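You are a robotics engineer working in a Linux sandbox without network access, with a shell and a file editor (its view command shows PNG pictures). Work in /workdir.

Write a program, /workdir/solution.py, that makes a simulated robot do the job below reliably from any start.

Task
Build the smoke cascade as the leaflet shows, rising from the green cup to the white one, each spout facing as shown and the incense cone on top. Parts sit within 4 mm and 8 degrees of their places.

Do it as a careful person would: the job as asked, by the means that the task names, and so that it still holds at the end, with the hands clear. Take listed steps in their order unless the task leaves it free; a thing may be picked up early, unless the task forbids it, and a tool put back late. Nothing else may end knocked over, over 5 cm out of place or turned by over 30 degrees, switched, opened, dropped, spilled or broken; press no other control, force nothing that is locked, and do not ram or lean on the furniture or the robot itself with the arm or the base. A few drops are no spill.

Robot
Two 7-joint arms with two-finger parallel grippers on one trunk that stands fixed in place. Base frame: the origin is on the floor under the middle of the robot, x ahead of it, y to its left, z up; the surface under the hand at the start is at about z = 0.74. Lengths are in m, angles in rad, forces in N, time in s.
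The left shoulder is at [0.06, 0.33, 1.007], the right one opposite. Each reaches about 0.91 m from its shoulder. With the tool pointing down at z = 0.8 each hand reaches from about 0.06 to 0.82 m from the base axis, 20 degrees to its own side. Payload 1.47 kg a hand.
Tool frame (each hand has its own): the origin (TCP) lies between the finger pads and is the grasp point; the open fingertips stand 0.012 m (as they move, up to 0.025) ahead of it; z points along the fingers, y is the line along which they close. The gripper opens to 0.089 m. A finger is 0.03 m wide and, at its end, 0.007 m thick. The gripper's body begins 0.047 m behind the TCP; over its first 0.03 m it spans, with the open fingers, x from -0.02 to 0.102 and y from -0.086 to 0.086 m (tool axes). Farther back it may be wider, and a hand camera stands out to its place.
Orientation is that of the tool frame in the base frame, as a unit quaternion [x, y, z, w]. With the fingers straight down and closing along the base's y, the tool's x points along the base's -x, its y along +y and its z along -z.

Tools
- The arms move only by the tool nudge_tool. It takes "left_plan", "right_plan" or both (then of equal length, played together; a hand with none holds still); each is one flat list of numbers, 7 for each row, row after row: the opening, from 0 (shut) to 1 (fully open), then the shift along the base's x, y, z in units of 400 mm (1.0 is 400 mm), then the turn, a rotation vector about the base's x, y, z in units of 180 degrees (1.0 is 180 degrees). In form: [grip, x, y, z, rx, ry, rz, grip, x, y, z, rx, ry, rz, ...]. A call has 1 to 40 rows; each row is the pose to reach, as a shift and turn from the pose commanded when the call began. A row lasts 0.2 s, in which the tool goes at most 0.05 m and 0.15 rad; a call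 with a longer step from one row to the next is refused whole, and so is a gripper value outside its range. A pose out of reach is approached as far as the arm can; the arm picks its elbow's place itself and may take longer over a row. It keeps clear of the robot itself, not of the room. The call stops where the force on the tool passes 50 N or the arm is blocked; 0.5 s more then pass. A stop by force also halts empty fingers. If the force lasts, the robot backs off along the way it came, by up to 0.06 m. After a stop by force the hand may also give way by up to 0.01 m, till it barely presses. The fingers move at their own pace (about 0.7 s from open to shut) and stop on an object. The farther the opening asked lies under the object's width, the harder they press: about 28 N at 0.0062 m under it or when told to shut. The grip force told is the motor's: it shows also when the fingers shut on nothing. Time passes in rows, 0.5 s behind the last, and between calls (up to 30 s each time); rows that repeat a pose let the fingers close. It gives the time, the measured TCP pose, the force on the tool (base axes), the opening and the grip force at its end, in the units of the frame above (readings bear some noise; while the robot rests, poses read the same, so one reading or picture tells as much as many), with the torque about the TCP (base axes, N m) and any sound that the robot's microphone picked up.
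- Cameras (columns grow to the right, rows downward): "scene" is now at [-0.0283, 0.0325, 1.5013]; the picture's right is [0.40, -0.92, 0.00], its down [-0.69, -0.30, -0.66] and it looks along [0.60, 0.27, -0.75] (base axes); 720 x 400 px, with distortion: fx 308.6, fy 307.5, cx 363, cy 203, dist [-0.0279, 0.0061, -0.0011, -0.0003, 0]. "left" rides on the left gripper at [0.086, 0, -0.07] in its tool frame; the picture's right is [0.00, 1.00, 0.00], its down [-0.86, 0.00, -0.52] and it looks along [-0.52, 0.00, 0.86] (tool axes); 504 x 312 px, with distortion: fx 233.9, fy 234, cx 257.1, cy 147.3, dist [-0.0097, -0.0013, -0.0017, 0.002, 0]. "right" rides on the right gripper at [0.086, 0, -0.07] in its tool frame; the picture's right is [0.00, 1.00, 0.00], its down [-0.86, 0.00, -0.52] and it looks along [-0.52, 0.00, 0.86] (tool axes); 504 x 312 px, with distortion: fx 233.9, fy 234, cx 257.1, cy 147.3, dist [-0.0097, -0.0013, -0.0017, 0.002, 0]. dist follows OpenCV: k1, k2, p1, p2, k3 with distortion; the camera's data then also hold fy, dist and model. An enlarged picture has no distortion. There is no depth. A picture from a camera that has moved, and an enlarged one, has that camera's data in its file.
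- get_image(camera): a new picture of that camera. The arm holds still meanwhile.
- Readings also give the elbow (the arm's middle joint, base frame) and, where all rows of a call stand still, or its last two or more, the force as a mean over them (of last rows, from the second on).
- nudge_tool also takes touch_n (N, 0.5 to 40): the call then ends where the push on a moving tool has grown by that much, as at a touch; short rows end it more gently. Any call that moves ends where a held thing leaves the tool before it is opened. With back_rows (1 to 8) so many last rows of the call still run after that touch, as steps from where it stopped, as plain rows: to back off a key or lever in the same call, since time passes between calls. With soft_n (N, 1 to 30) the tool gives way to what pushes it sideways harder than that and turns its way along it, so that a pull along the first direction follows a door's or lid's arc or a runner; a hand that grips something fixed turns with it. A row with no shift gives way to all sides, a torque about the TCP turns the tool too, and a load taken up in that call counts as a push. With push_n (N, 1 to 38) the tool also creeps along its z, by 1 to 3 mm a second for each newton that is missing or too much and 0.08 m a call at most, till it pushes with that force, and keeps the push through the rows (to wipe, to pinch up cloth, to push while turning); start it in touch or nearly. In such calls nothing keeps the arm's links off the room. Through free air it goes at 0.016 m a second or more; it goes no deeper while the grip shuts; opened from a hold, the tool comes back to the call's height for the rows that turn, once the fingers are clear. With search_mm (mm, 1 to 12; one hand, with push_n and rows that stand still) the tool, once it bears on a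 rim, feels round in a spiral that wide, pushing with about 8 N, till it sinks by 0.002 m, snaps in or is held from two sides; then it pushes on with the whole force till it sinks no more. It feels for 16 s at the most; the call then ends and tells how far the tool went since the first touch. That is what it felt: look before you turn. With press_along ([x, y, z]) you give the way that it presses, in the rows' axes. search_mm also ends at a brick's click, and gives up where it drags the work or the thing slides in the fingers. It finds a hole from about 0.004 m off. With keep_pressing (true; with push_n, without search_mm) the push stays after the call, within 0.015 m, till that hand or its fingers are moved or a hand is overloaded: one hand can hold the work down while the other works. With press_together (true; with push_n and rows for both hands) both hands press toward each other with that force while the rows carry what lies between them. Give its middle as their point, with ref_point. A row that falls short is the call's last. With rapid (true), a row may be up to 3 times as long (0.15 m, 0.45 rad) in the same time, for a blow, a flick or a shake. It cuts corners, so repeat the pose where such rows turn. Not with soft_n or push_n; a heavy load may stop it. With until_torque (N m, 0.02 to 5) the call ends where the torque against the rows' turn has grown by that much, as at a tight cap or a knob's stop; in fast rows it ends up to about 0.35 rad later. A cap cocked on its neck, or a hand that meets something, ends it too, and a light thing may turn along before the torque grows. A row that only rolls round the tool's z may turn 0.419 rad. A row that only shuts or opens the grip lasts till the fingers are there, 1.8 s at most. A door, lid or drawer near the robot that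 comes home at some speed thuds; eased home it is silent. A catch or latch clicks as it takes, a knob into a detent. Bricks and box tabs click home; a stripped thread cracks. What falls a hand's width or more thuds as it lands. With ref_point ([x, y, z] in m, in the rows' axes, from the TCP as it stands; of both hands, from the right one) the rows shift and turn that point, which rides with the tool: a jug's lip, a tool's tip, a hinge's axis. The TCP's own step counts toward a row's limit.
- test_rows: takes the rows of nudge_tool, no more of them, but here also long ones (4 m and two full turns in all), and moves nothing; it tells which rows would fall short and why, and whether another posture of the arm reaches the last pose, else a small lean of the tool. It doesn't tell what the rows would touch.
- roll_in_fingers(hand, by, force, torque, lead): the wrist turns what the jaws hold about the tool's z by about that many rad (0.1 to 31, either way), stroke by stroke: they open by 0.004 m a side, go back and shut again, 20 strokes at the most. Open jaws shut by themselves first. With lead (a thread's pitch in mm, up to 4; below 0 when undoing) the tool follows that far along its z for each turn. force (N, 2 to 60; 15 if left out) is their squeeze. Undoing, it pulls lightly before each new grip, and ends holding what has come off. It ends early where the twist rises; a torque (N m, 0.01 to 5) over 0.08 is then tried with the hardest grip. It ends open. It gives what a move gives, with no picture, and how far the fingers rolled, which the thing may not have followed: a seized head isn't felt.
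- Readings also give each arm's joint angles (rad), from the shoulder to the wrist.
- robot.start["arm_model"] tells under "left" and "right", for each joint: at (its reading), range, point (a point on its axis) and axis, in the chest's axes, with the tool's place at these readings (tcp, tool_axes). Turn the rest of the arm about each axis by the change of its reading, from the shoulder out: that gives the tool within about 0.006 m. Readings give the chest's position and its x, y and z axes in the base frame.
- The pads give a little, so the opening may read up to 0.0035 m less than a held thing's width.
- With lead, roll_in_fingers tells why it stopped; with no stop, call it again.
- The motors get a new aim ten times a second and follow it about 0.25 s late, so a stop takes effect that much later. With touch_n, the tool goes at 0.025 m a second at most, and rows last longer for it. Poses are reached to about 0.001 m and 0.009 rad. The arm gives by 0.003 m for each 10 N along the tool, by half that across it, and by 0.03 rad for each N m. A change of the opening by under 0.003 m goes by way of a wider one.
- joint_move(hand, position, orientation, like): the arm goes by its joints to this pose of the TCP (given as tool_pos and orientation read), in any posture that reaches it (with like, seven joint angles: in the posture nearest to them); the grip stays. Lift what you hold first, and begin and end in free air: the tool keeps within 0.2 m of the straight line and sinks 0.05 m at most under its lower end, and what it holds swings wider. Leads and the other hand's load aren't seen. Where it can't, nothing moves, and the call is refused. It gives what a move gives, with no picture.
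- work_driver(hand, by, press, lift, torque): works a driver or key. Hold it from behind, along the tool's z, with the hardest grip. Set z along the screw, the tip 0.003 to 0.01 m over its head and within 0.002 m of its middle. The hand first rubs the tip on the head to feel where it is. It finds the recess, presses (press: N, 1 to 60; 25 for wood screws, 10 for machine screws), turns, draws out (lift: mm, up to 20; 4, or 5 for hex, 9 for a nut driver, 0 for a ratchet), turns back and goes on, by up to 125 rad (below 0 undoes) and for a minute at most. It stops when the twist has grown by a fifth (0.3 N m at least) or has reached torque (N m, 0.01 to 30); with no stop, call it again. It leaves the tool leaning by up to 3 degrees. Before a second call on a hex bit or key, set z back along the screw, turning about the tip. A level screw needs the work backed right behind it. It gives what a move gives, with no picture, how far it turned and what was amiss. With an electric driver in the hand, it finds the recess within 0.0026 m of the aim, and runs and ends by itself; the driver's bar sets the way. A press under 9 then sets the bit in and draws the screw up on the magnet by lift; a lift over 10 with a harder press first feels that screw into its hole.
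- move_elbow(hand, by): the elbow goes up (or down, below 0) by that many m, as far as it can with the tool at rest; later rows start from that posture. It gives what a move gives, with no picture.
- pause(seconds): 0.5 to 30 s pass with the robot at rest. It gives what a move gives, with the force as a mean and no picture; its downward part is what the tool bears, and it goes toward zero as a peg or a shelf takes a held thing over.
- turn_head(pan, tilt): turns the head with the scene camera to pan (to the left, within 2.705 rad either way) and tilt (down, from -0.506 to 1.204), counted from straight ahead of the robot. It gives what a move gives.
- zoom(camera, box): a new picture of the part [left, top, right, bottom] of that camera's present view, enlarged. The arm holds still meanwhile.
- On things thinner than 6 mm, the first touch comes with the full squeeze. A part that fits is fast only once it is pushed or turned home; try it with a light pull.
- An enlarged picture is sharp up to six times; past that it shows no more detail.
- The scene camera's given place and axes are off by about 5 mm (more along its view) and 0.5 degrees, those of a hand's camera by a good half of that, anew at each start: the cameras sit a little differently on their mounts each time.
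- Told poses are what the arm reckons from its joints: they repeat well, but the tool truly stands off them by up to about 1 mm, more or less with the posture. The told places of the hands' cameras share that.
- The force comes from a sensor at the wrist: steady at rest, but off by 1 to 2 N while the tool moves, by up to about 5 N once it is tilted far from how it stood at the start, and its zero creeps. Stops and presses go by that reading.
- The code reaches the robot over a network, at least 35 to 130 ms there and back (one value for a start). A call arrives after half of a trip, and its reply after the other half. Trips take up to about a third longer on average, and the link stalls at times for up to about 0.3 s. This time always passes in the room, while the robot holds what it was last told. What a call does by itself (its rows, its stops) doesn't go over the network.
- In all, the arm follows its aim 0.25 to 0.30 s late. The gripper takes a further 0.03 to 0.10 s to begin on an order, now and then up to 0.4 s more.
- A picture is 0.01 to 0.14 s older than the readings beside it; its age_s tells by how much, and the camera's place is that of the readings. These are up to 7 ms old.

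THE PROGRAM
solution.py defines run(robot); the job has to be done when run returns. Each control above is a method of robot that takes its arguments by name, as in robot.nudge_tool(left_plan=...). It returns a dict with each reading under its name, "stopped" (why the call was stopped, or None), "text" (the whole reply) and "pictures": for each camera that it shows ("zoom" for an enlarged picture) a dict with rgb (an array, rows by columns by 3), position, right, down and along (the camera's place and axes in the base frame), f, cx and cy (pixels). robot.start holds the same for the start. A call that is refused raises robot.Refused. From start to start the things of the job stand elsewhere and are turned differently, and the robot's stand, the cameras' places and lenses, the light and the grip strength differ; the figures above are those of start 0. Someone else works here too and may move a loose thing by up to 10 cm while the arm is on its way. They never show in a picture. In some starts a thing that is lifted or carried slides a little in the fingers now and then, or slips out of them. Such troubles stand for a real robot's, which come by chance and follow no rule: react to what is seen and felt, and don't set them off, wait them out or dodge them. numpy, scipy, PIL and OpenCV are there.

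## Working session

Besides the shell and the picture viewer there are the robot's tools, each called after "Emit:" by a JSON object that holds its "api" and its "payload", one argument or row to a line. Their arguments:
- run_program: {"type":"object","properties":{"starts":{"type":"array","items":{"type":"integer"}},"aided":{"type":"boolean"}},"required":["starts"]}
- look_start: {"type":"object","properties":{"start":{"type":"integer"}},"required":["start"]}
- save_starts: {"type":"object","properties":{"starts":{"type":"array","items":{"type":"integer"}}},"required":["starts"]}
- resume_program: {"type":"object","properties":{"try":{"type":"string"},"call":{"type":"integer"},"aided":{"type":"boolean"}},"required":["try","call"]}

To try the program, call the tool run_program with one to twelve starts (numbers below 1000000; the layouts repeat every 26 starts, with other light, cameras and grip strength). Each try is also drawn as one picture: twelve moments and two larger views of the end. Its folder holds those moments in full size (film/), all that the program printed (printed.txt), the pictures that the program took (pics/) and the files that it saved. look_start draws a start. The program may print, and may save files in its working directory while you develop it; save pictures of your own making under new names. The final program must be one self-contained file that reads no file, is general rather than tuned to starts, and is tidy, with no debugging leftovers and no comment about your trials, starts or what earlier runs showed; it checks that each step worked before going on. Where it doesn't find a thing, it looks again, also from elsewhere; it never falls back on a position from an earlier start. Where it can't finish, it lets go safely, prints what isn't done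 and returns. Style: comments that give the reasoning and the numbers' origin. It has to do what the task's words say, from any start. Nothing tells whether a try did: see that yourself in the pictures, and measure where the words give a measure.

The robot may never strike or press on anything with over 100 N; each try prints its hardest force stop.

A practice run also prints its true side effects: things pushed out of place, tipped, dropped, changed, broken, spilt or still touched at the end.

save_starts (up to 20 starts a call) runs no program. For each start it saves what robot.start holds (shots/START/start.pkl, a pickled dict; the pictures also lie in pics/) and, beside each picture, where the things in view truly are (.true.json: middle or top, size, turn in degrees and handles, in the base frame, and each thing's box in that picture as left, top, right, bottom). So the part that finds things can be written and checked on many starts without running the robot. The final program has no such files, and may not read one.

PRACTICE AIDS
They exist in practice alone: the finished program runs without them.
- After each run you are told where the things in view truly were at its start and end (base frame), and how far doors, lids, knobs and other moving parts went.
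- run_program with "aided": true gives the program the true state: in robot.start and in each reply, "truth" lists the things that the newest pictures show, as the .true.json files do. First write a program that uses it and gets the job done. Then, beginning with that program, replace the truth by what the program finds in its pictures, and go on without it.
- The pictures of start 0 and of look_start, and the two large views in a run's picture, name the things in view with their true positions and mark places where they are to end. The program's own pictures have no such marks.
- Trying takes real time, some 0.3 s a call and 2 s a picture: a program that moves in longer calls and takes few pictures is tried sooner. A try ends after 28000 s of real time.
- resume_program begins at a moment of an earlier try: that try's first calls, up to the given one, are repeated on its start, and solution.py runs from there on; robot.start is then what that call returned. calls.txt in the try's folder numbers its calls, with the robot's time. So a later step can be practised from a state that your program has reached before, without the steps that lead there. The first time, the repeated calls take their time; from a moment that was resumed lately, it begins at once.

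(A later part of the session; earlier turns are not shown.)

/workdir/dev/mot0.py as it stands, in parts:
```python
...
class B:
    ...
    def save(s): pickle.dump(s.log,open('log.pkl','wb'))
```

View /workdir/runs/060_start166/film.png

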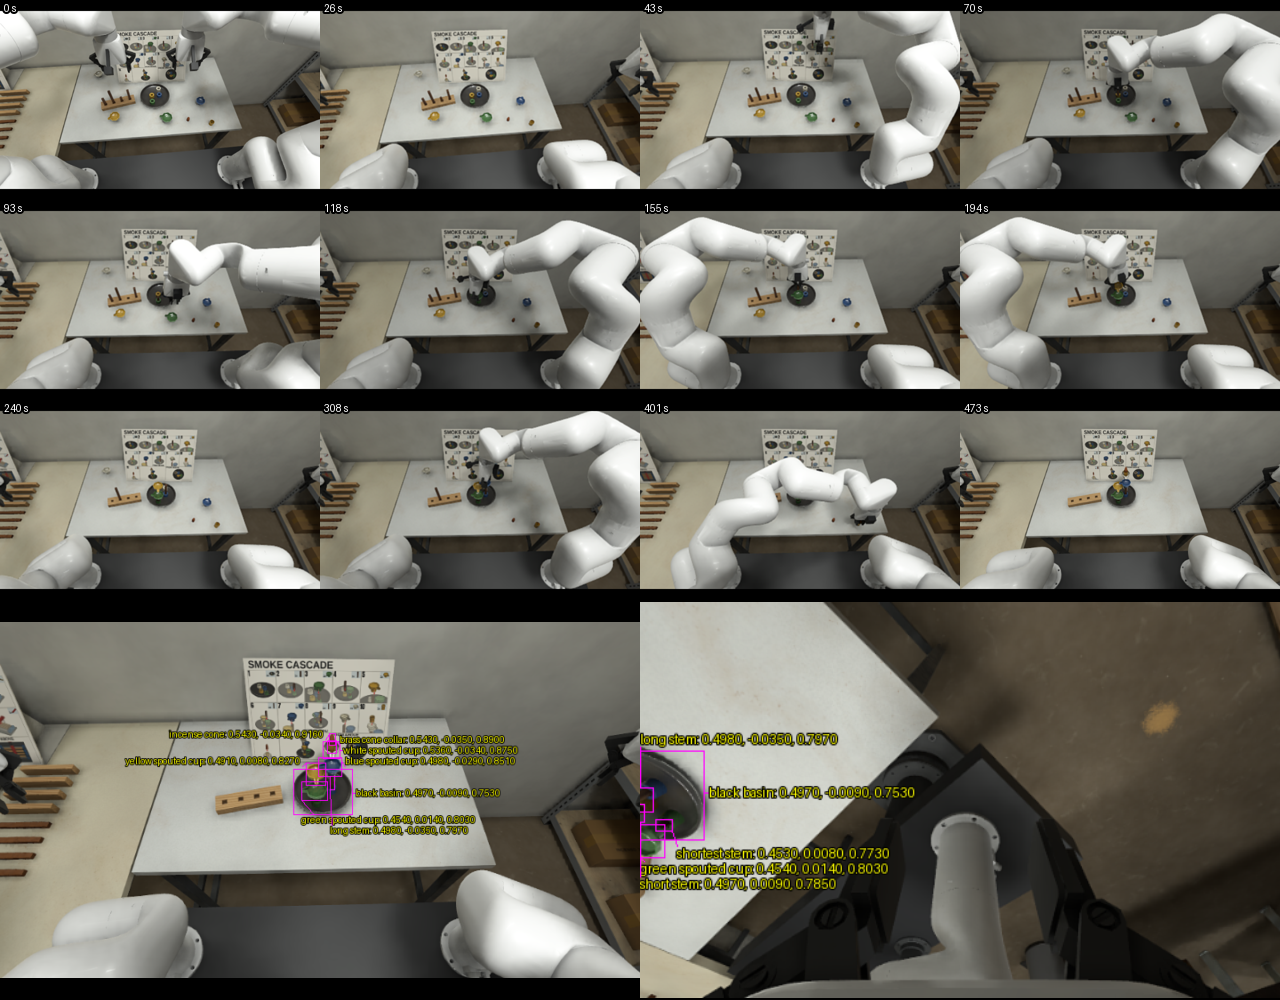

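Emit:
{"api": "run_program", "payload": {
  "starts": [173,174,175,176,177,178,179,180,181,182,183,184],
  "aided": false
}}

```text
start 173: the program ran to its end; ended at 621 s after 399 calls; force stops 0; side effects: none; picture: runs/061_start173/film.png
truly, at the start (base frame, m): black basin middle [0.646, 0.095, 0.753], turned -88.0 degrees; shortest stem middle [0.689, 0.3, 0.773], turned -108.0 degrees; green spouted cup middle [0.698, -0.049, 0.756], turned -9.0 degrees; short stem middle [0.716, 0.388, 0.785], turned -108.0 degrees; yellow spouted cup middle [0.489, 0.388, 0.756], turned 158.0 degrees; long stem middle [0.675, 0.256, 0.797], turned -108.0 degrees; blue spouted cup middle [0.673, -0.21, 0.756], turned -83.0 degrees; longest stem middle [0.702, 0.344, 0.809], turned -108.0 degrees; white spouted cup middle [0.478, 0.128, 0.756], turned -53.0 degrees; brass cone collar middle [0.478, -0.322, 0.753], turned 123.0 degrees; incense cone middle [0.715, -0.116, 0.758], turned 122.0 degrees; raw paste bar middle [0.405, 0.895, 0.746], turned -90.0 degrees; raw paste bar middle [0.452, 0.895, 0.746], turned -90.0 degrees; raw paste bar middle [0.499, 0.895, 0.746], turned -90.0 degrees; raw paste bar middle [0.546, 0.895, 0.746], turned -90.0 degrees
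truly, at the end (base frame, m): black basin middle [0.646, 0.095, 0.753], turned -88.0 degrees; green spouted cup middle [0.624, 0.05, 0.803], turned -178.0 degrees; short stem middle [0.628, 0.094, 0.785], turned -88.0 degrees; yellow spouted cup middle [0.629, 0.088, 0.827], turned -88.0 degrees; long stem middle [0.672, 0.095, 0.797], turned -179.0 degrees; blue spouted cup middle [0.666, 0.095, 0.851], turned -179.0 degrees; longest stem middle [0.671, 0.14, 0.809], turned 92.0 degrees; white spouted cup middle [0.671, 0.134, 0.875], turned -91.0 degrees; brass cone collar middle [0.671, 0.14, 0.89], turned -177.0 degrees; incense cone middle [0.672, 0.14, 0.916], turned 145.0 degrees
Trying again: the blue cup has slipped out of the fingers.
Trying again: the collar has slipped out of the fingers.
The smoke cascade is built.

start 174: the program ran to its end; ended at 482 s after 349 calls; force stops 0; side effects: none; picture: runs/061_start174/film.png
truly, at the start (base frame, m): black basin middle [0.563, 0.091, 0.753], turned -6.0 degrees; shortest stem middle [0.81, 0.261, 0.773], turned -73.0 degrees; green spouted cup middle [0.539, -0.311, 0.756], turned 82.0 degrees; short stem middle [0.783, 0.349, 0.785], turned -73.0 degrees; yellow spouted cup middle [0.545, 0.43, 0.756], turned -169.0 degrees; long stem middle [0.823, 0.217, 0.797], turned -73.0 degrees; blue spouted cup middle [0.491, -0.088, 0.756], turned -57.0 degrees; longest stem middle [0.797, 0.305, 0.809], turned -73.0 degrees; white spouted cup middle [0.498, 0.322, 0.756], turned -78.0 degrees; brass cone collar middle [0.493, -0.22, 0.753], turned 153.0 degrees; incense cone middle [0.6, -0.059, 0.758], turned 154.0 degrees; leaflet middle [0.776, -0.059, 0.873], turned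 -91.0 degrees
truly, at the end (base frame, m): black basin middle [0.563, 0.092, 0.753], turned -6.0 degrees; shortest stem middle [0.604, 0.069, 0.773], turned -96.0 degrees; green spouted cup middle [0.603, 0.064, 0.803], turned -96.0 degrees; short stem middle [0.561, 0.074, 0.785], turned -96.0 degrees; yellow spouted cup middle [0.567, 0.073, 0.827], turned -6.0 degrees; long stem middle [0.565, 0.118, 0.797], turned 174.0 degrees; blue spouted cup middle [0.565, 0.111, 0.851], turned -97.0 degrees; longest stem middle [0.521, 0.122, 0.809], turned -96.0 degrees; white spouted cup middle [0.528, 0.121, 0.875], turned -6.0 degrees; brass cone collar middle [0.522, 0.123, 0.89], turned -168.0 degrees; incense cone middle [0.522, 0.124, 0.916], turned 170.0 degrees
The smoke cascade is built.

start 175: the program ran to its end; ended at 449 s after 319 calls; force stops 0; side effects: none; picture: runs/061_start175/film.png
truly, at the start (base frame, m): black basin middle [0.499, 0.483, 0.753], turned 54.0 degrees; shortest stem middle [0.413, 0.673, 0.773], turned -46.0 degrees; green spouted cup middle [0.617, 0.137, 0.756], turned -179.0 degrees; short stem middle [0.35, 0.739, 0.785], turned -46.0 degrees; yellow spouted cup middle [0.191, 0.597, 0.756], turned -89.0 degrees; long stem middle [0.445, 0.639, 0.797], turned -46.0 degrees; blue spouted cup middle [0.34, 0.389, 0.756], turned -146.0 degrees; longest stem middle [0.381, 0.706, 0.809], turned -46.0 degrees; white spouted cup middle [0.285, 0.441, 0.756], turned -136.0 degrees; brass cone collar middle [0.612, 0.256, 0.753], turned -19.0 degrees; incense cone middle [0.785, 0.267, 0.758], turned -31.0 degrees; raw paste bar middle [-0.174, 0.95, 0.746], turned -45.0 degrees; stem holder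 middle [0.397, 0.689, 0.752], turned -46.0 degrees; raw paste bar middle [-0.141, 0.984, 0.746], turned -45.0 degrees; wooden punch middle [-0.106, 1.018, 0.756], turned -45.0 degrees; raw paste bar middle [-0.207, 0.917, 0.746], turned -45.0 degrees
truly, at the end (base frame, m): black basin middle [0.499, 0.483, 0.753], turned 54.0 degrees; shortest stem middle [0.54, 0.509, 0.773], turned -35.0 degrees; green spouted cup middle [0.545, 0.505, 0.803], turned -36.0 degrees; short stem middle [0.514, 0.473, 0.785], turned 55.0 degrees; yellow spouted cup middle [0.518, 0.478, 0.827], turned 55.0 degrees; long stem middle [0.478, 0.498, 0.797], turned 145.0 degrees; blue spouted cup middle [0.484, 0.495, 0.851], turned -35.0 degrees; longest stem middle [0.452, 0.462, 0.809], turned 54.0 degrees; white spouted cup middle [0.456, 0.467, 0.875], turned 53.0 degrees; brass cone collar middle [0.452, 0.462, 0.89], turned 13.0 degrees; incense cone middle [0.453, 0.462, 0.916], turned 0.0 degrees; stem holder middle [0.397, 0.689, 0.752], turned -46.0 degrees
The smoke cascade is built.

start 176: the program ran to its end; ended at 453 s after 335 calls; force stops 0; side effects: none; picture: runs/061_start176/film.png
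truly, at the start (base frame, m): black basin middle [0.602, -0.078, 0.753], turned -96.0 degrees; shortest stem middle [0.66, 0.213, 0.773], turned -95.0 degrees; green spouted cup middle [0.505, 0.086, 0.756], turned -149.0 degrees; short stem middle [0.668, 0.305, 0.785], turned -95.0 degrees; yellow spouted cup middle [0.432, 0.312, 0.756], turned 47.0 degrees; long stem middle [0.656, 0.167, 0.797], turned -95.0 degrees; blue spouted cup middle [0.609, -0.301, 0.756], turned 160.0 degrees; longest stem middle [0.664, 0.259, 0.809], turned -95.0 degrees; white spouted cup middle [0.582, 0.402, 0.756], turned 152.0 degrees; brass cone collar middle [0.456, -0.037, 0.753], turned -3.0 degrees; incense cone middle [0.49, -0.239, 0.758], turned 38.0 degrees; raw paste bar middle [0.355, 0.895, 0.746], turned -90.0 degrees; raw paste bar middle [0.402, 0.895, 0.746], turned -90.0 degrees; raw paste bar middle [0.449, 0.895, 0.746], turned -90.0 degrees; raw paste bar middle [0.496, 0.895, 0.746], turned -90.0 degrees
truly, at the end (base frame, m): black basin middle [0.603, -0.077, 0.753], turned -96.0 degrees; shortest stem middle [0.58, -0.119, 0.773], turned -96.0 degrees; green spouted cup middle [0.574, -0.118, 0.803], turned 174.0 degrees; short stem middle [0.585, -0.075, 0.785], turned -96.0 degrees; yellow spouted cup middle [0.584, -0.081, 0.827], turned -97.0 degrees; long stem middle [0.628, -0.08, 0.797], turned -6.0 degrees; blue spouted cup middle [0.622, -0.079, 0.851], turned 175.0 degrees; longest stem middle [0.633, -0.036, 0.809], turned -6.0 degrees; white spouted cup middle [0.632, -0.042, 0.875], turned -95.0 degrees; brass cone collar middle [0.634, -0.035, 0.89], turned -10.0 degrees; incense cone middle [0.634, -0.035, 0.916], turned 55.0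 degrees
The smoke cascade is built.

start 177: the program ran to its end; ended at 388 s after 317 calls; force stops 0; side effects: none; picture: runs/061_start177/film.png
truly, at the start (base frame, m): black basin middle [0.494, 0.442, 0.753], turned -136.0 degrees; shortest stem middle [0.383, 0.6, 0.773], turned -11.0 degrees; green spouted cup middle [0.444, 0.26, 0.756], turned 87.0 degrees; short stem middle [0.293, 0.619, 0.785], turned -11.0 degrees; yellow spouted cup middle [0.317, 0.408, 0.756], turned -175.0 degrees; long stem middle [0.428, 0.591, 0.797], turned -11.0 degrees; blue spouted cup middle [0.707, 0.142, 0.756], turned -171.0 degrees; longest stem middle [0.338, 0.609, 0.809], turned -11.0 degrees; brass cone collar middle [0.659, 0.249, 0.753], turned -49.0 degrees; incense cone middle [0.78, 0.357, 0.758], turned -99.0 degrees; stem holder middle [0.36, 0.605, 0.752], turned -11.0 degrees; leaflet middle [0.613, 0.66, 0.873], turned -42.0 degrees
truly, at the end (base frame, m): black basin middle [0.494, 0.442, 0.753], turned -136.0 degrees; shortest stem middle [0.449, 0.425, 0.773], turned -47.0 degrees; green spouted cup middle [0.445, 0.429, 0.803], turned 133.0 degrees; short stem middle [0.481, 0.455, 0.785], turned 44.0 degrees; yellow spouted cup middle [0.476, 0.451, 0.827], turned -137.0 degrees; long stem middle [0.512, 0.423, 0.797], turned -137.0 degrees; blue spouted cup middle [0.508, 0.427, 0.851], turned 134.0 degrees; longest stem middle [0.544, 0.453, 0.809], turned 44.0 degrees; white spouted cup middle [0.539, 0.449, 0.875], turned -137.0 degrees; brass cone collar middle [0.544, 0.454, 0.89], turned -28.0 degrees; incense cone middle [0.544, 0.454, 0.916], turned -33.0 degrees; stem holder middle [0.36, 0.605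, 0.752], turned -11.0 degrees
The smoke cascade is built.

start 178: the program ran to its end; ended at 447 s after 327 calls; force stops 0; side effects: none; picture: runs/061_start178/film.png
truly, at the start (base frame, m): black basin middle [0.563, -0.119, 0.753], turned -69.0 degrees; shortest stem middle [0.655, 0.221, 0.773], turned -87.0 degrees; green spouted cup middle [0.386, -0.089, 0.756], turned 97.0 degrees; short stem middle [0.65, 0.312, 0.785], turned -87.0 degrees; yellow spouted cup middle [0.487, 0.418, 0.756], turned -136.0 degrees; long stem middle [0.657, 0.175, 0.797], turned -87.0 degrees; blue spouted cup middle [0.509, -0.285, 0.756], turned -116.0 degrees; longest stem middle [0.653, 0.266, 0.809], turned -87.0 degrees; white spouted cup middle [0.442, 0.205, 0.756], turned -178.0 degrees; brass cone collar middle [0.664, -0.348, 0.753], turned -99.0 degrees; incense cone middle [0.717, -0.32, 0.758], turned -82.0 degrees; stem holder middle [0.654, 0.244, 0.752], turned -87.0 degrees; leaflet middle [0.799, -0.006, 0.873], turned -91.0 degrees
truly, at the end (base frame, m): black basin middle [0.562, -0.119, 0.753], turned -70.0 degrees; shortest stem middle [0.561, -0.167, 0.773], turned -69.0 degrees; green spouted cup middle [0.555, -0.169, 0.803], turned -159.0 degrees; short stem middle [0.545, -0.126, 0.785], turned 111.0 degrees; yellow spouted cup middle [0.548, -0.132, 0.827], turned -69.0 degrees; long stem middle [0.586, -0.11, 0.797], turned -160.0 degrees; blue spouted cup middle [0.581, -0.112, 0.851], turned -160.0 degrees; longest stem middle [0.571, -0.069, 0.809], turned 20.0 degrees; white spouted cup middle [0.573, -0.075, 0.875], turned -69.0 degrees; brass cone collar middle [0.572, -0.068, 0.89], turned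 -79.0 degrees; incense cone middle [0.572, -0.068, 0.916], turned -62.0 degrees
The smoke cascade is built.

start 179: the program ran to its end; ended at 456 s after 337 calls; force stops 0; side effects: none; picture: runs/061_start179/film.png
truly, at the start (base frame, m): black basin middle [0.705, 0.091, 0.753], turned -83.0 degrees; shortest stem middle [0.735, 0.309, 0.773], turned -78.0 degrees; green spouted cup middle [0.746, -0.263, 0.756], turned 122.0 degrees; short stem middle [0.715, 0.399, 0.785], turned -78.0 degrees; yellow spouted cup middle [0.538, 0.296, 0.756], turned -109.0 degrees; long stem middle [0.744, 0.264, 0.797], turned -78.0 degrees; blue spouted cup middle [0.627, -0.092, 0.756], turned 9.0 degrees; longest stem middle [0.725, 0.354, 0.809], turned -78.0 degrees; white spouted cup middle [0.625, 0.246, 0.756], turned -164.0 degrees; brass cone collar middle [0.707, -0.058, 0.753], turned 2.0 degrees; incense cone middle [0.568, -0.051, 0.758], turned -88.0 degrees; stem holder middle [0.73, 0.331, 0.752], turned -78.0 degrees
truly, at the end (base frame, m): black basin middle [0.704, 0.091, 0.753], turned -84.0 degrees; shortest stem middle [0.691, 0.046, 0.773], turned -84.0 degrees; green spouted cup middle [0.685, 0.045, 0.803], turned -174.0 degrees; short stem middle [0.686, 0.089, 0.785], turned 96.0 degrees; yellow spouted cup middle [0.687, 0.083, 0.827], turned -84.0 degrees; long stem middle [0.73, 0.094, 0.797], turned -84.0 degrees; blue spouted cup middle [0.724, 0.093, 0.851], turned -173.0 degrees; longest stem middle [0.725, 0.138, 0.809], turned 6.0 degrees; white spouted cup middle [0.726, 0.132, 0.875], turned -84.0 degrees; brass cone collar middle [0.725, 0.138, 0.89], turned 8.0 degrees; incense cone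 middle [0.726, 0.138, 0.916], turned -60.0 degrees
The smoke cascade is built.

start 180: the program ran to its end; ended at 560 s after 378 calls; force stops 0; side effects: none; picture: runs/061_start180/film.png
truly, at the start (base frame, m): black basin middle [0.585, 0.048, 0.753], turned 97.0 degrees; shortest stem middle [0.733, 0.189, 0.773], turned -87.0 degrees; green spouted cup middle [0.713, -0.296, 0.756], turned 134.0 degrees; short stem middle [0.727, 0.281, 0.785], turned -87.0 degrees; yellow spouted cup middle [0.706, -0.113, 0.756], turned -92.0 degrees; long stem middle [0.736, 0.143, 0.797], turned -87.0 degrees; blue spouted cup middle [0.547, -0.13, 0.756], turned 4.0 degrees; longest stem middle [0.73, 0.235, 0.809], turned -87.0 degrees; white spouted cup middle [0.699, 0.404, 0.756], turned 136.0 degrees; brass cone collar middle [0.802, -0.365, 0.753], turned 157.0 degrees; incense cone middle [0.664, -0.184, 0.758], turned 175.0 degrees; raw paste bar middle [0.455, 0.845, 0.746], turned -90.0 degrees; raw paste bar middle [0.502, 0.845, 0.746], turned -90.0 degrees; raw paste bar middle [0.549, 0.845, 0.746], turned -90.0 degrees; raw paste bar middle [0.596, 0.845, 0.746], turned -90.0 degrees; wooden punch middle [0.645, 0.845, 0.756], turned -90.0 degrees
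truly, at the end (base frame, m): black basin middle [0.584, 0.048, 0.753], turned 97.0 degrees; shortest stem middle [0.597, 0.094, 0.773], turned -85.0 degrees; green spouted cup middle [0.603, 0.094, 0.803], turned 2.0 degrees; short stem middle [0.602, 0.051, 0.785], turned -83.0 degrees; yellow spouted cup middle [0.602, 0.057, 0.827], turned 97.0 degrees; long stem middle [0.558, 0.045, 0.797], turned 97.0 degrees; blue spouted cup middle [0.564, 0.046, 0.851], turned 7.0 degrees; longest stem middle [0.564, 0.001, 0.809], turned -86.0 degrees; white spouted cup middle [0.564, 0.007, 0.875], turned 91.0 degrees; brass cone collar middle [0.563, 0.001, 0.89], turned -179.0 degrees; incense cone middle [0.564, 0.002, 0.916], turned -162.0 degrees
Trying again: the white cup has slipped out of the fingers.
Trying again: the white cup is not seen in its place.
The smoke cascade is built.

start 181: the program ran to its end; ended at 435 s after 323 calls; force stops 0; side effects: none; picture: runs/061_start181/film.png
truly, at the start (base frame, m): black basin middle [0.589, 0.069, 0.753], turned -89.0 degrees; shortest stem middle [0.645, 0.285, 0.773], turned -86.0 degrees; green spouted cup middle [0.617, -0.126, 0.756], turned 43.0 degrees; short stem middle [0.638, 0.377, 0.785], turned -86.0 degrees; yellow spouted cup middle [0.449, -0.138, 0.756], turned -63.0 degrees; long stem middle [0.649, 0.239, 0.797], turned -86.0 degrees; blue spouted cup middle [0.467, -0.28, 0.756], turned 37.0 degrees; longest stem middle [0.642, 0.331, 0.809], turned -86.0 degrees; white spouted cup middle [0.551, 0.301, 0.756], turned 135.0 degrees; brass cone collar middle [0.382, 0.083, 0.753], turned 121.0 degrees; incense cone middle [0.521, -0.073, 0.758], turned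 -158.0 degrees
truly, at the end (base frame, m): black basin middle [0.589, 0.069, 0.753], turned -89.0 degrees; shortest stem middle [0.572, 0.025, 0.773], turned -88.0 degrees; green spouted cup middle [0.566, 0.025, 0.803], turned -178.0 degrees; short stem middle [0.571, 0.069, 0.785], turned -88.0 degrees; yellow spouted cup middle [0.571, 0.063, 0.827], turned -89.0 degrees; long stem middle [0.615, 0.07, 0.797], turned 1.0 degrees; blue spouted cup middle [0.609, 0.07, 0.851], turned -179.0 degrees; longest stem middle [0.614, 0.114, 0.809], turned 1.0 degrees; white spouted cup middle [0.614, 0.108, 0.875], turned -88.0 degrees; brass cone collar middle [0.614, 0.114, 0.89], turned 143.0 degrees; incense cone middle [0.615, 0.114, 0.916], turned -133.0 degrees
The smoke cascade is built.

start 182: the program ran to its end; ended at 456 s after 345 calls; force stops 0; side effects: none; picture: runs/061_start182/film.png
truly, at the start (base frame, m): black basin middle [0.582, 0.11, 0.753], turned -92.0 degrees; shortest stem middle [0.599, 0.296, 0.773], turned -105.0 degrees; green spouted cup middle [0.565, -0.131, 0.756], turned 117.0 degrees; short stem middle [0.623, 0.385, 0.785], turned -105.0 degrees; yellow spouted cup middle [0.446, 0.295, 0.756], turned -80.0 degrees; long stem middle [0.587, 0.252, 0.797], turned -105.0 degrees; blue spouted cup middle [0.419, 0.118, 0.756], turned 107.0 degrees; longest stem middle [0.611, 0.341, 0.809], turned -105.0 degrees; white spouted cup middle [0.497, 0.437, 0.756], turned -11.0 degrees; brass cone collar middle [0.772, -0.237, 0.753], turned 175.0 degrees; incense cone middle [0.539, -0.019, 0.758], turned 172.0 degrees; stem holder middle [0.605, 0.319, 0.752], turned -105.0 degrees; leaflet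 middle [0.8, 0.086, 0.873], turned -86.0 degrees
truly, at the end (base frame, m): black basin middle [0.582, 0.11, 0.753], turned -92.0 degrees; shortest stem middle [0.562, 0.067, 0.773], turned -92.0 degrees; green spouted cup middle [0.556, 0.067, 0.803], turned 178.0 degrees; short stem middle [0.564, 0.11, 0.785], turned -91.0 degrees; yellow spouted cup middle [0.564, 0.104, 0.827], turned -91.0 degrees; long stem middle [0.608, 0.109, 0.797], turned 178.0 degrees; blue spouted cup middle [0.602, 0.109, 0.851], turned 179.0 degrees; longest stem middle [0.61, 0.153, 0.809], turned -91.0 degrees; white spouted cup middle [0.61, 0.147, 0.875], turned -90.0 degrees; brass cone collar middle [0.61, 0.153, 0.89], turned -162.0 degrees; incense cone middle [0.611, 0.153, 0.916], turned -167.0 degrees
The smoke cascade is built.

start 183: the program ran to its end; ended at 475 s after 338 calls; force stops 0; side effects: none; picture: runs/061_start183/film.png
truly, at the start (base frame, m): black basin middle [0.533, 0.076, 0.753], turned 177.0 degrees; shortest stem middle [0.689, 0.221, 0.773], turned -84.0 degrees; green spouted cup middle [0.474, -0.322, 0.756], turned -121.0 degrees; short stem middle [0.68, 0.312, 0.785], turned -84.0 degrees; yellow spouted cup middle [0.691, 0.082, 0.756], turned -146.0 degrees; long stem middle [0.693, 0.175, 0.797], turned -84.0 degrees; blue spouted cup middle [0.478, -0.15, 0.756], turned -138.0 degrees; longest stem middle [0.684, 0.267, 0.809], turned -84.0 degrees; white spouted cup middle [0.77, 0.301, 0.756], turned -88.0 degrees; brass cone collar middle [0.589, -0.097, 0.753], turned 38.0 degrees; incense cone middle [0.704, -0.149, 0.758], turned -106.0 degrees; stem holder middle [0.687, 0.244, 0.752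], turned -84.0 degrees; leaflet middle [0.864, 0.015, 0.873], turned -90.0 degrees
truly, at the end (base frame, m): black basin middle [0.533, 0.076, 0.753], turned 177.0 degrees; shortest stem middle [0.491, 0.097, 0.773], turned -93.0 degrees; green spouted cup middle [0.491, 0.103, 0.803], turned 87.0 degrees; short stem middle [0.534, 0.094, 0.785], turned -3.0 degrees; yellow spouted cup middle [0.528, 0.095, 0.827], turned 176.0 degrees; long stem middle [0.531, 0.05, 0.797], turned 176.0 degrees; blue spouted cup middle [0.532, 0.056, 0.851], turned 86.0 degrees; longest stem middle [0.575, 0.048, 0.809], turned -94.0 degrees; white spouted cup middle [0.57, 0.048, 0.875], turned 176.0 degrees; brass cone collar middle [0.576, 0.048, 0.89], turned 57.0 degrees; incense cone middle [0.576, 0.049, 0.916], turned -88.0 degrees
Trying again: the fingers shut to 43.3 mm and missed the blue cup.
The smoke cascade is built.

start 184: the program ran to its end; ended at 463 s after 323 calls; force stops 0; side effects: none; picture: runs/061_start184/film.png
truly, at the start (base frame, m): black basin middle [0.673, -0.003, 0.753], turned -168.0 degrees; shortest stem middle [0.734, 0.214, 0.773], turned -58.0 degrees; green spouted cup middle [0.611, -0.187, 0.756], turned -101.0 degrees; short stem middle [0.685, 0.293, 0.785], turned -58.0 degrees; yellow spouted cup middle [0.553, 0.23, 0.756], turned 165.0 degrees; long stem middle [0.758, 0.175, 0.797], turned -58.0 degrees; blue spouted cup middle [0.513, -0.295, 0.756], turned 1.0 degrees; longest stem middle [0.709, 0.254, 0.809], turned -58.0 degrees; white spouted cup middle [0.485, 0.025, 0.756], turned -123.0 degrees; brass cone collar middle [0.501, -0.174, 0.753], turned 120.0 degrees; incense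 cone middle [0.732, -0.158, 0.758], turned -73.0 degrees; raw paste bar middle [0.455, 0.845, 0.746], turned -90.0 degrees
truly, at the end (base frame, m): black basin middle [0.673, -0.003, 0.753], turned -168.0 degrees; shortest stem middle [0.626, 0.006, 0.773], turned -78.0 degrees; green spouted cup middle [0.625, 0.012, 0.803], turned 102.0 degrees; short stem middle [0.669, 0.015, 0.785], turned 12.0 degrees; yellow spouted cup middle [0.663, 0.014, 0.827], turned -169.0 degrees; long stem middle [0.678, -0.029, 0.797], turned -168.0 degrees; blue spouted cup middle [0.677, -0.022, 0.851], turned 102.0 degrees; longest stem middle [0.721, -0.019, 0.809], turned -78.0 degrees; white spouted cup middle [0.716, -0.02, 0.875], turned -168.0 degrees; brass cone collar middle [0.722, -0.019, 0.89], turned 132.0 degrees; incense cone middle [0.722, -0.019, 0.916], turned -61.0 degrees
The smoke cascade is built.
```

```bash
cd /workdir/dev; python3 - <<'EOF'
s=open('chk.py').read()
i=s.index('D={'); j=s.index('}\n',i)+2
new='''D={
173:[(646,95,-88),N,(624,50,-178),(628,94,-88),(629,88,-88),(672,95,-179),(666,95,-179),(671,140,92),(671,134,-91),(671,140),(672,140)],
174:[(563,92,-6),(604,69,-96),(603,64,-96),(561,74,-96),(567,73,-6),(565,118,174),(565,111,-97),(521,122,-96),(528,121,-6),(522,123),(522,124)],
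175:[(499,483,54),(540,509,-35),(545,505,-36),(514,473,55),(518,478,55),(478,498,145),(484,495,-35),(452,462,54),(456,467,53),(452,462),(453,462)],
176:[(603,-77,-96),(580,-119,-96),(574,-118,174),(585,-75,-96),(584,-81,-97),(628,-80,-6),(622,-79,175),(633,-36,-6),(632,-42,-95),(634,-35),(634,-35)],
177:[(494,442,-136),(449,425,-47),(445,429,133),(481,455,44),(476,451,-137),(512,423,-137),(508,427,134),(544,453,44),(539,449,-137),(544,454),(544,454)],
178:[(562,-119,-70),(561,-167,-69),(555,-169,-159),(545,-126,111),(548,-132,-69),(586,-110,-160),(581,-112,-160),(571,-69,20),(573,-75,-69),(572,-68),(572,-68)],
179:[(704,91,-84),(691,46,-84),(685,45,-174),(686,89,96),(687,83,-84),(730,94,-84),(724,93,-173),(725,138,6),(726,132,-84),(725,138),(726,138)],
180:[(584,48,97),(597,94,-85),(603,94,2),(602,51,-83),(602,57,97),(558,45,97),(564,46,7),(564,1,-86),(564,7,91),(563,1),(564,2)],
181:[(589,69,-89),(572,25,-88),(566,25,-178),(571,69,-88),(571,63,-89),(615,70,1),(609,70,-179),(614,114,1),(614,108,-88),(614,114),(615,114)],
182:[(582,110,-92),(562,67,-92),(556,67,178),(564,110,-91),(564,104,-91),(608,109,178),(602,109,179),(610,153,-91),(610,147,-90),(610,153),(611,153)],
183:[(533,76,177),(491,97,-93),(491,103,87),(534,94,-3),(528,95,176),(531,50,176),(532,56,86),(575,48,-94),(570,48,176),(576,48),(576,49)],
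184:[(673,-3,-168),(626,6,-78),(625,12,102),(669,15,12),(663,14,-169),(678,-29,-168),(677,-22,102),(721,-19,-78),(716,-20,-168),(722,-19),(722,-19)],
}
'''
open('chk2.py','w').write(s[:i]+new+s[j:])
EOF
python3 chk2.py; for r in 060_start168 061_start183 061_start180; do echo $r; ls ../runs/$r/pics/*.png | wc -l; grep -n "turn_head\|pause" ../runs/$r/calls.txt | tr '\n' ';'; echo; done; ls ../runs/061_start183/pics | grep png | tr '\n' ' ' | cut -c1-1500
```

```text
173 worst 1.6 mm 3 deg
174 worst 1.5 mm 1 deg
175 worst 1.2 mm 1 deg
176 worst 1.1 mm 1 deg
177 worst 1.2 mm 1 deg
178 worst 1.5 mm 1 deg
179 worst 0.9 mm 1 deg
180 worst 1.2 mm 6 deg
181 worst 0.9 mm 1 deg
182 worst 1.5 mm 2 deg
183 worst 1.3 mm 1 deg
184 worst 0.7 mm 1 deg
060_start168
77
17:17 24.6 s turn_head;20:20 26.4 s turn_head;23:23 28.1 s turn_head;
061_start183
73
17:17 27.0 s turn_head;20:20 28.9 s turn_head;23:23 30.6 s turn_head;
061_start180
80
17:17 24.9 s turn_head;20:20 27.0 s turn_head;23:23 28.9 s turn_head;253:253 350.4 s pause;
000_left.png 000_right.png 000_scene.png 002_zoom.png 004_zoom.png 006_zoom.png 012_zoom.png 014_zoom.png 016_zoom.png 022_scene.png 023_zoom.png 025_scene.png 026_zoom.png 028_scene.png 029_zoom.png 030_zoom.png 031_zoom.png 032_zoom.png 036_zoom.png 038_zoom.png 043_zoom.png 052_zoom.png 071_zoom.png 074_zoom.png 077_zoom.png 084_zoom.png 094_zoom.png 106_zoom.png 110_zoom.png 115_zoom.png 125_zoom.png 138_zoom.png 142_zoom.png 145_zoom.png 154_zoom.png 165_zoom.png 169_zoom.png 172_zoom.png 181_zoom.png 196_zoom.png 200_zoom.png 202_zoom.png 205_zoom.png 213_zoom.png 215_zoom.png 217_zoom.png 220_zoom.png 222_zoom.png 224_zoom.png 227_zoom.png 232_zoom.png 241_zoom.png 253_zoom.png 256_zoom.png 262_zoom.png 270_zoom.png 288_zoom.png 291_zoom.png 295_zoom.png 303_zoom.png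 315_zoom.png 318_zoom.png 324_zoom.png 332_zoom.png 344_zoom.png 347_zoom.png 349_zoom.png 354_zoom.png 363_zoom.png 371_zoom.png 374_zoom.png 377_zoom.png 379_zoom.png 
```

```bash
cd /workdir/runs/061_start183; python3 - <<'EOF'
from PIL import Image, ImageDraw
ns=[205,213,215,217,220,222,224,227,232]
W,H=378,234
im=Image.new('RGB',(W*3,H*3))
for i,n in enumerate(ns):
    p=Image.open(f'pics/{n:03d}_zoom.png').convert('RGB').resize((W,H)); ImageDraw.Draw(p).text((5,5),str(n),fill=(255,0,0)); im.paste(p,(i%3*W,i//3*H))
im.save('/workdir/dev/m183.png')
EOF
sed -n 198,230p calls.txt | tr '\n' ';'
```

```text
198 279.1 s joint_move;199 282.7 s nudge_tool;200 282.7 s zoom;201 284.0 s nudge_tool;202 286.4 s nudge_tool;203 288.1 s nudge_tool;204 289.7 s nudge_tool;205 291.3 s nudge_tool;206 295.7 s nudge_tool;207 296.9 s nudge_tool;208 296.9 s zoom;209 298.5 s nudge_tool;210 299.5 s nudge_tool;211 300.5 s nudge_tool;212 301.4 s nudge_tool;213 302.4 s nudge_tool;214 303.4 s nudge_tool;215 304.4 s nudge_tool;216 305.4 s nudge_tool;217 306.4 s nudge_tool;218 307.3 s nudge_tool;219 307.4 s zoom;220 308.7 s nudge_tool;221 310.3 s nudge_tool;222 310.4 s zoom;223 312.3 s nudge_tool;224 316.8 s nudge_tool;225 319.1 s joint_move;226 322.1 s nudge_tool;227 322.1 s zoom;228 323.2 s nudge_tool;229 325.6 s nudge_tool;230 326.8 s nudge_tool;
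```

View /workdir/dev/m183.png

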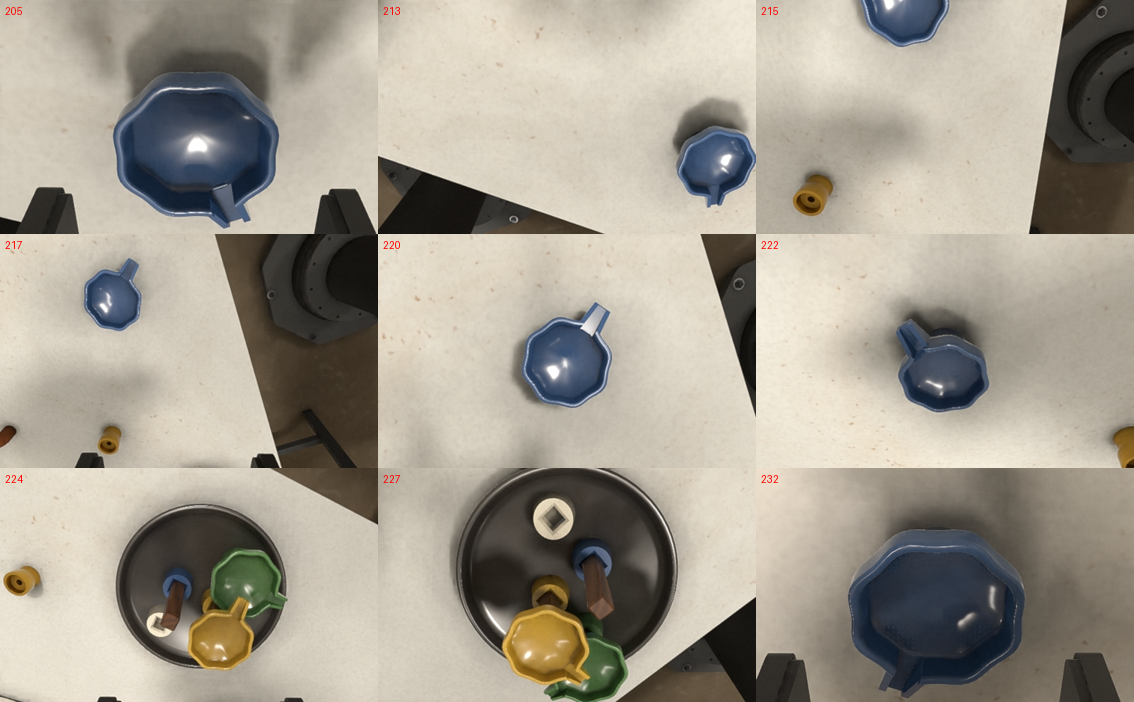

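```bash
cd /workdir; cmp solution.py dev/final_v4.py && cmp solution.py runs/061_start184/solution.py && cmp solution.py runs/060_start161/solution.py && echo "solution.py is the tested file"; grep -nE "open\(|pickle|truth|aided|debug|TODO|sleep|\bstart [0-9]|\btrial|\bruns?\b" solution.py; awk 'length>100' solution.py | wc -l; python3 -m pyflakes solution.py 2>&1 | head; grep -h "Trying again" runs/06[01]_*/printed.txt | sort | uniq -c; grep -l "slipped" runs/06[01]_*/printed.txt | wc -l
```

```text
solution.py is the tested file
457:    length = np.minimum(norm(along), 2000)      # px; an edge may run on behind the camera
470:    """How well the picture's edges run along an outline, for each shift of it: 1 if all of it
704:        than posture() has it. Turned like that, the last two joints run into their stops."""
2230:def run(robot):
0
python3.13: No module named pyflakes
      3 Trying again: the blue cup has slipped out of the fingers.
      2 Trying again: the collar has slipped out of the fingers.
      1 Trying again: the fingers shut to 43.3 mm and missed the blue cup.
      1 Trying again: the fingers shut to 49.5 mm and missed the green cup.
      1 Trying again: the green cup has slipped out of the fingers.
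      2 Trying again: the white cup has slipped out of the fingers.
      1 Trying again: the white cup is not seen in its place.
7
```

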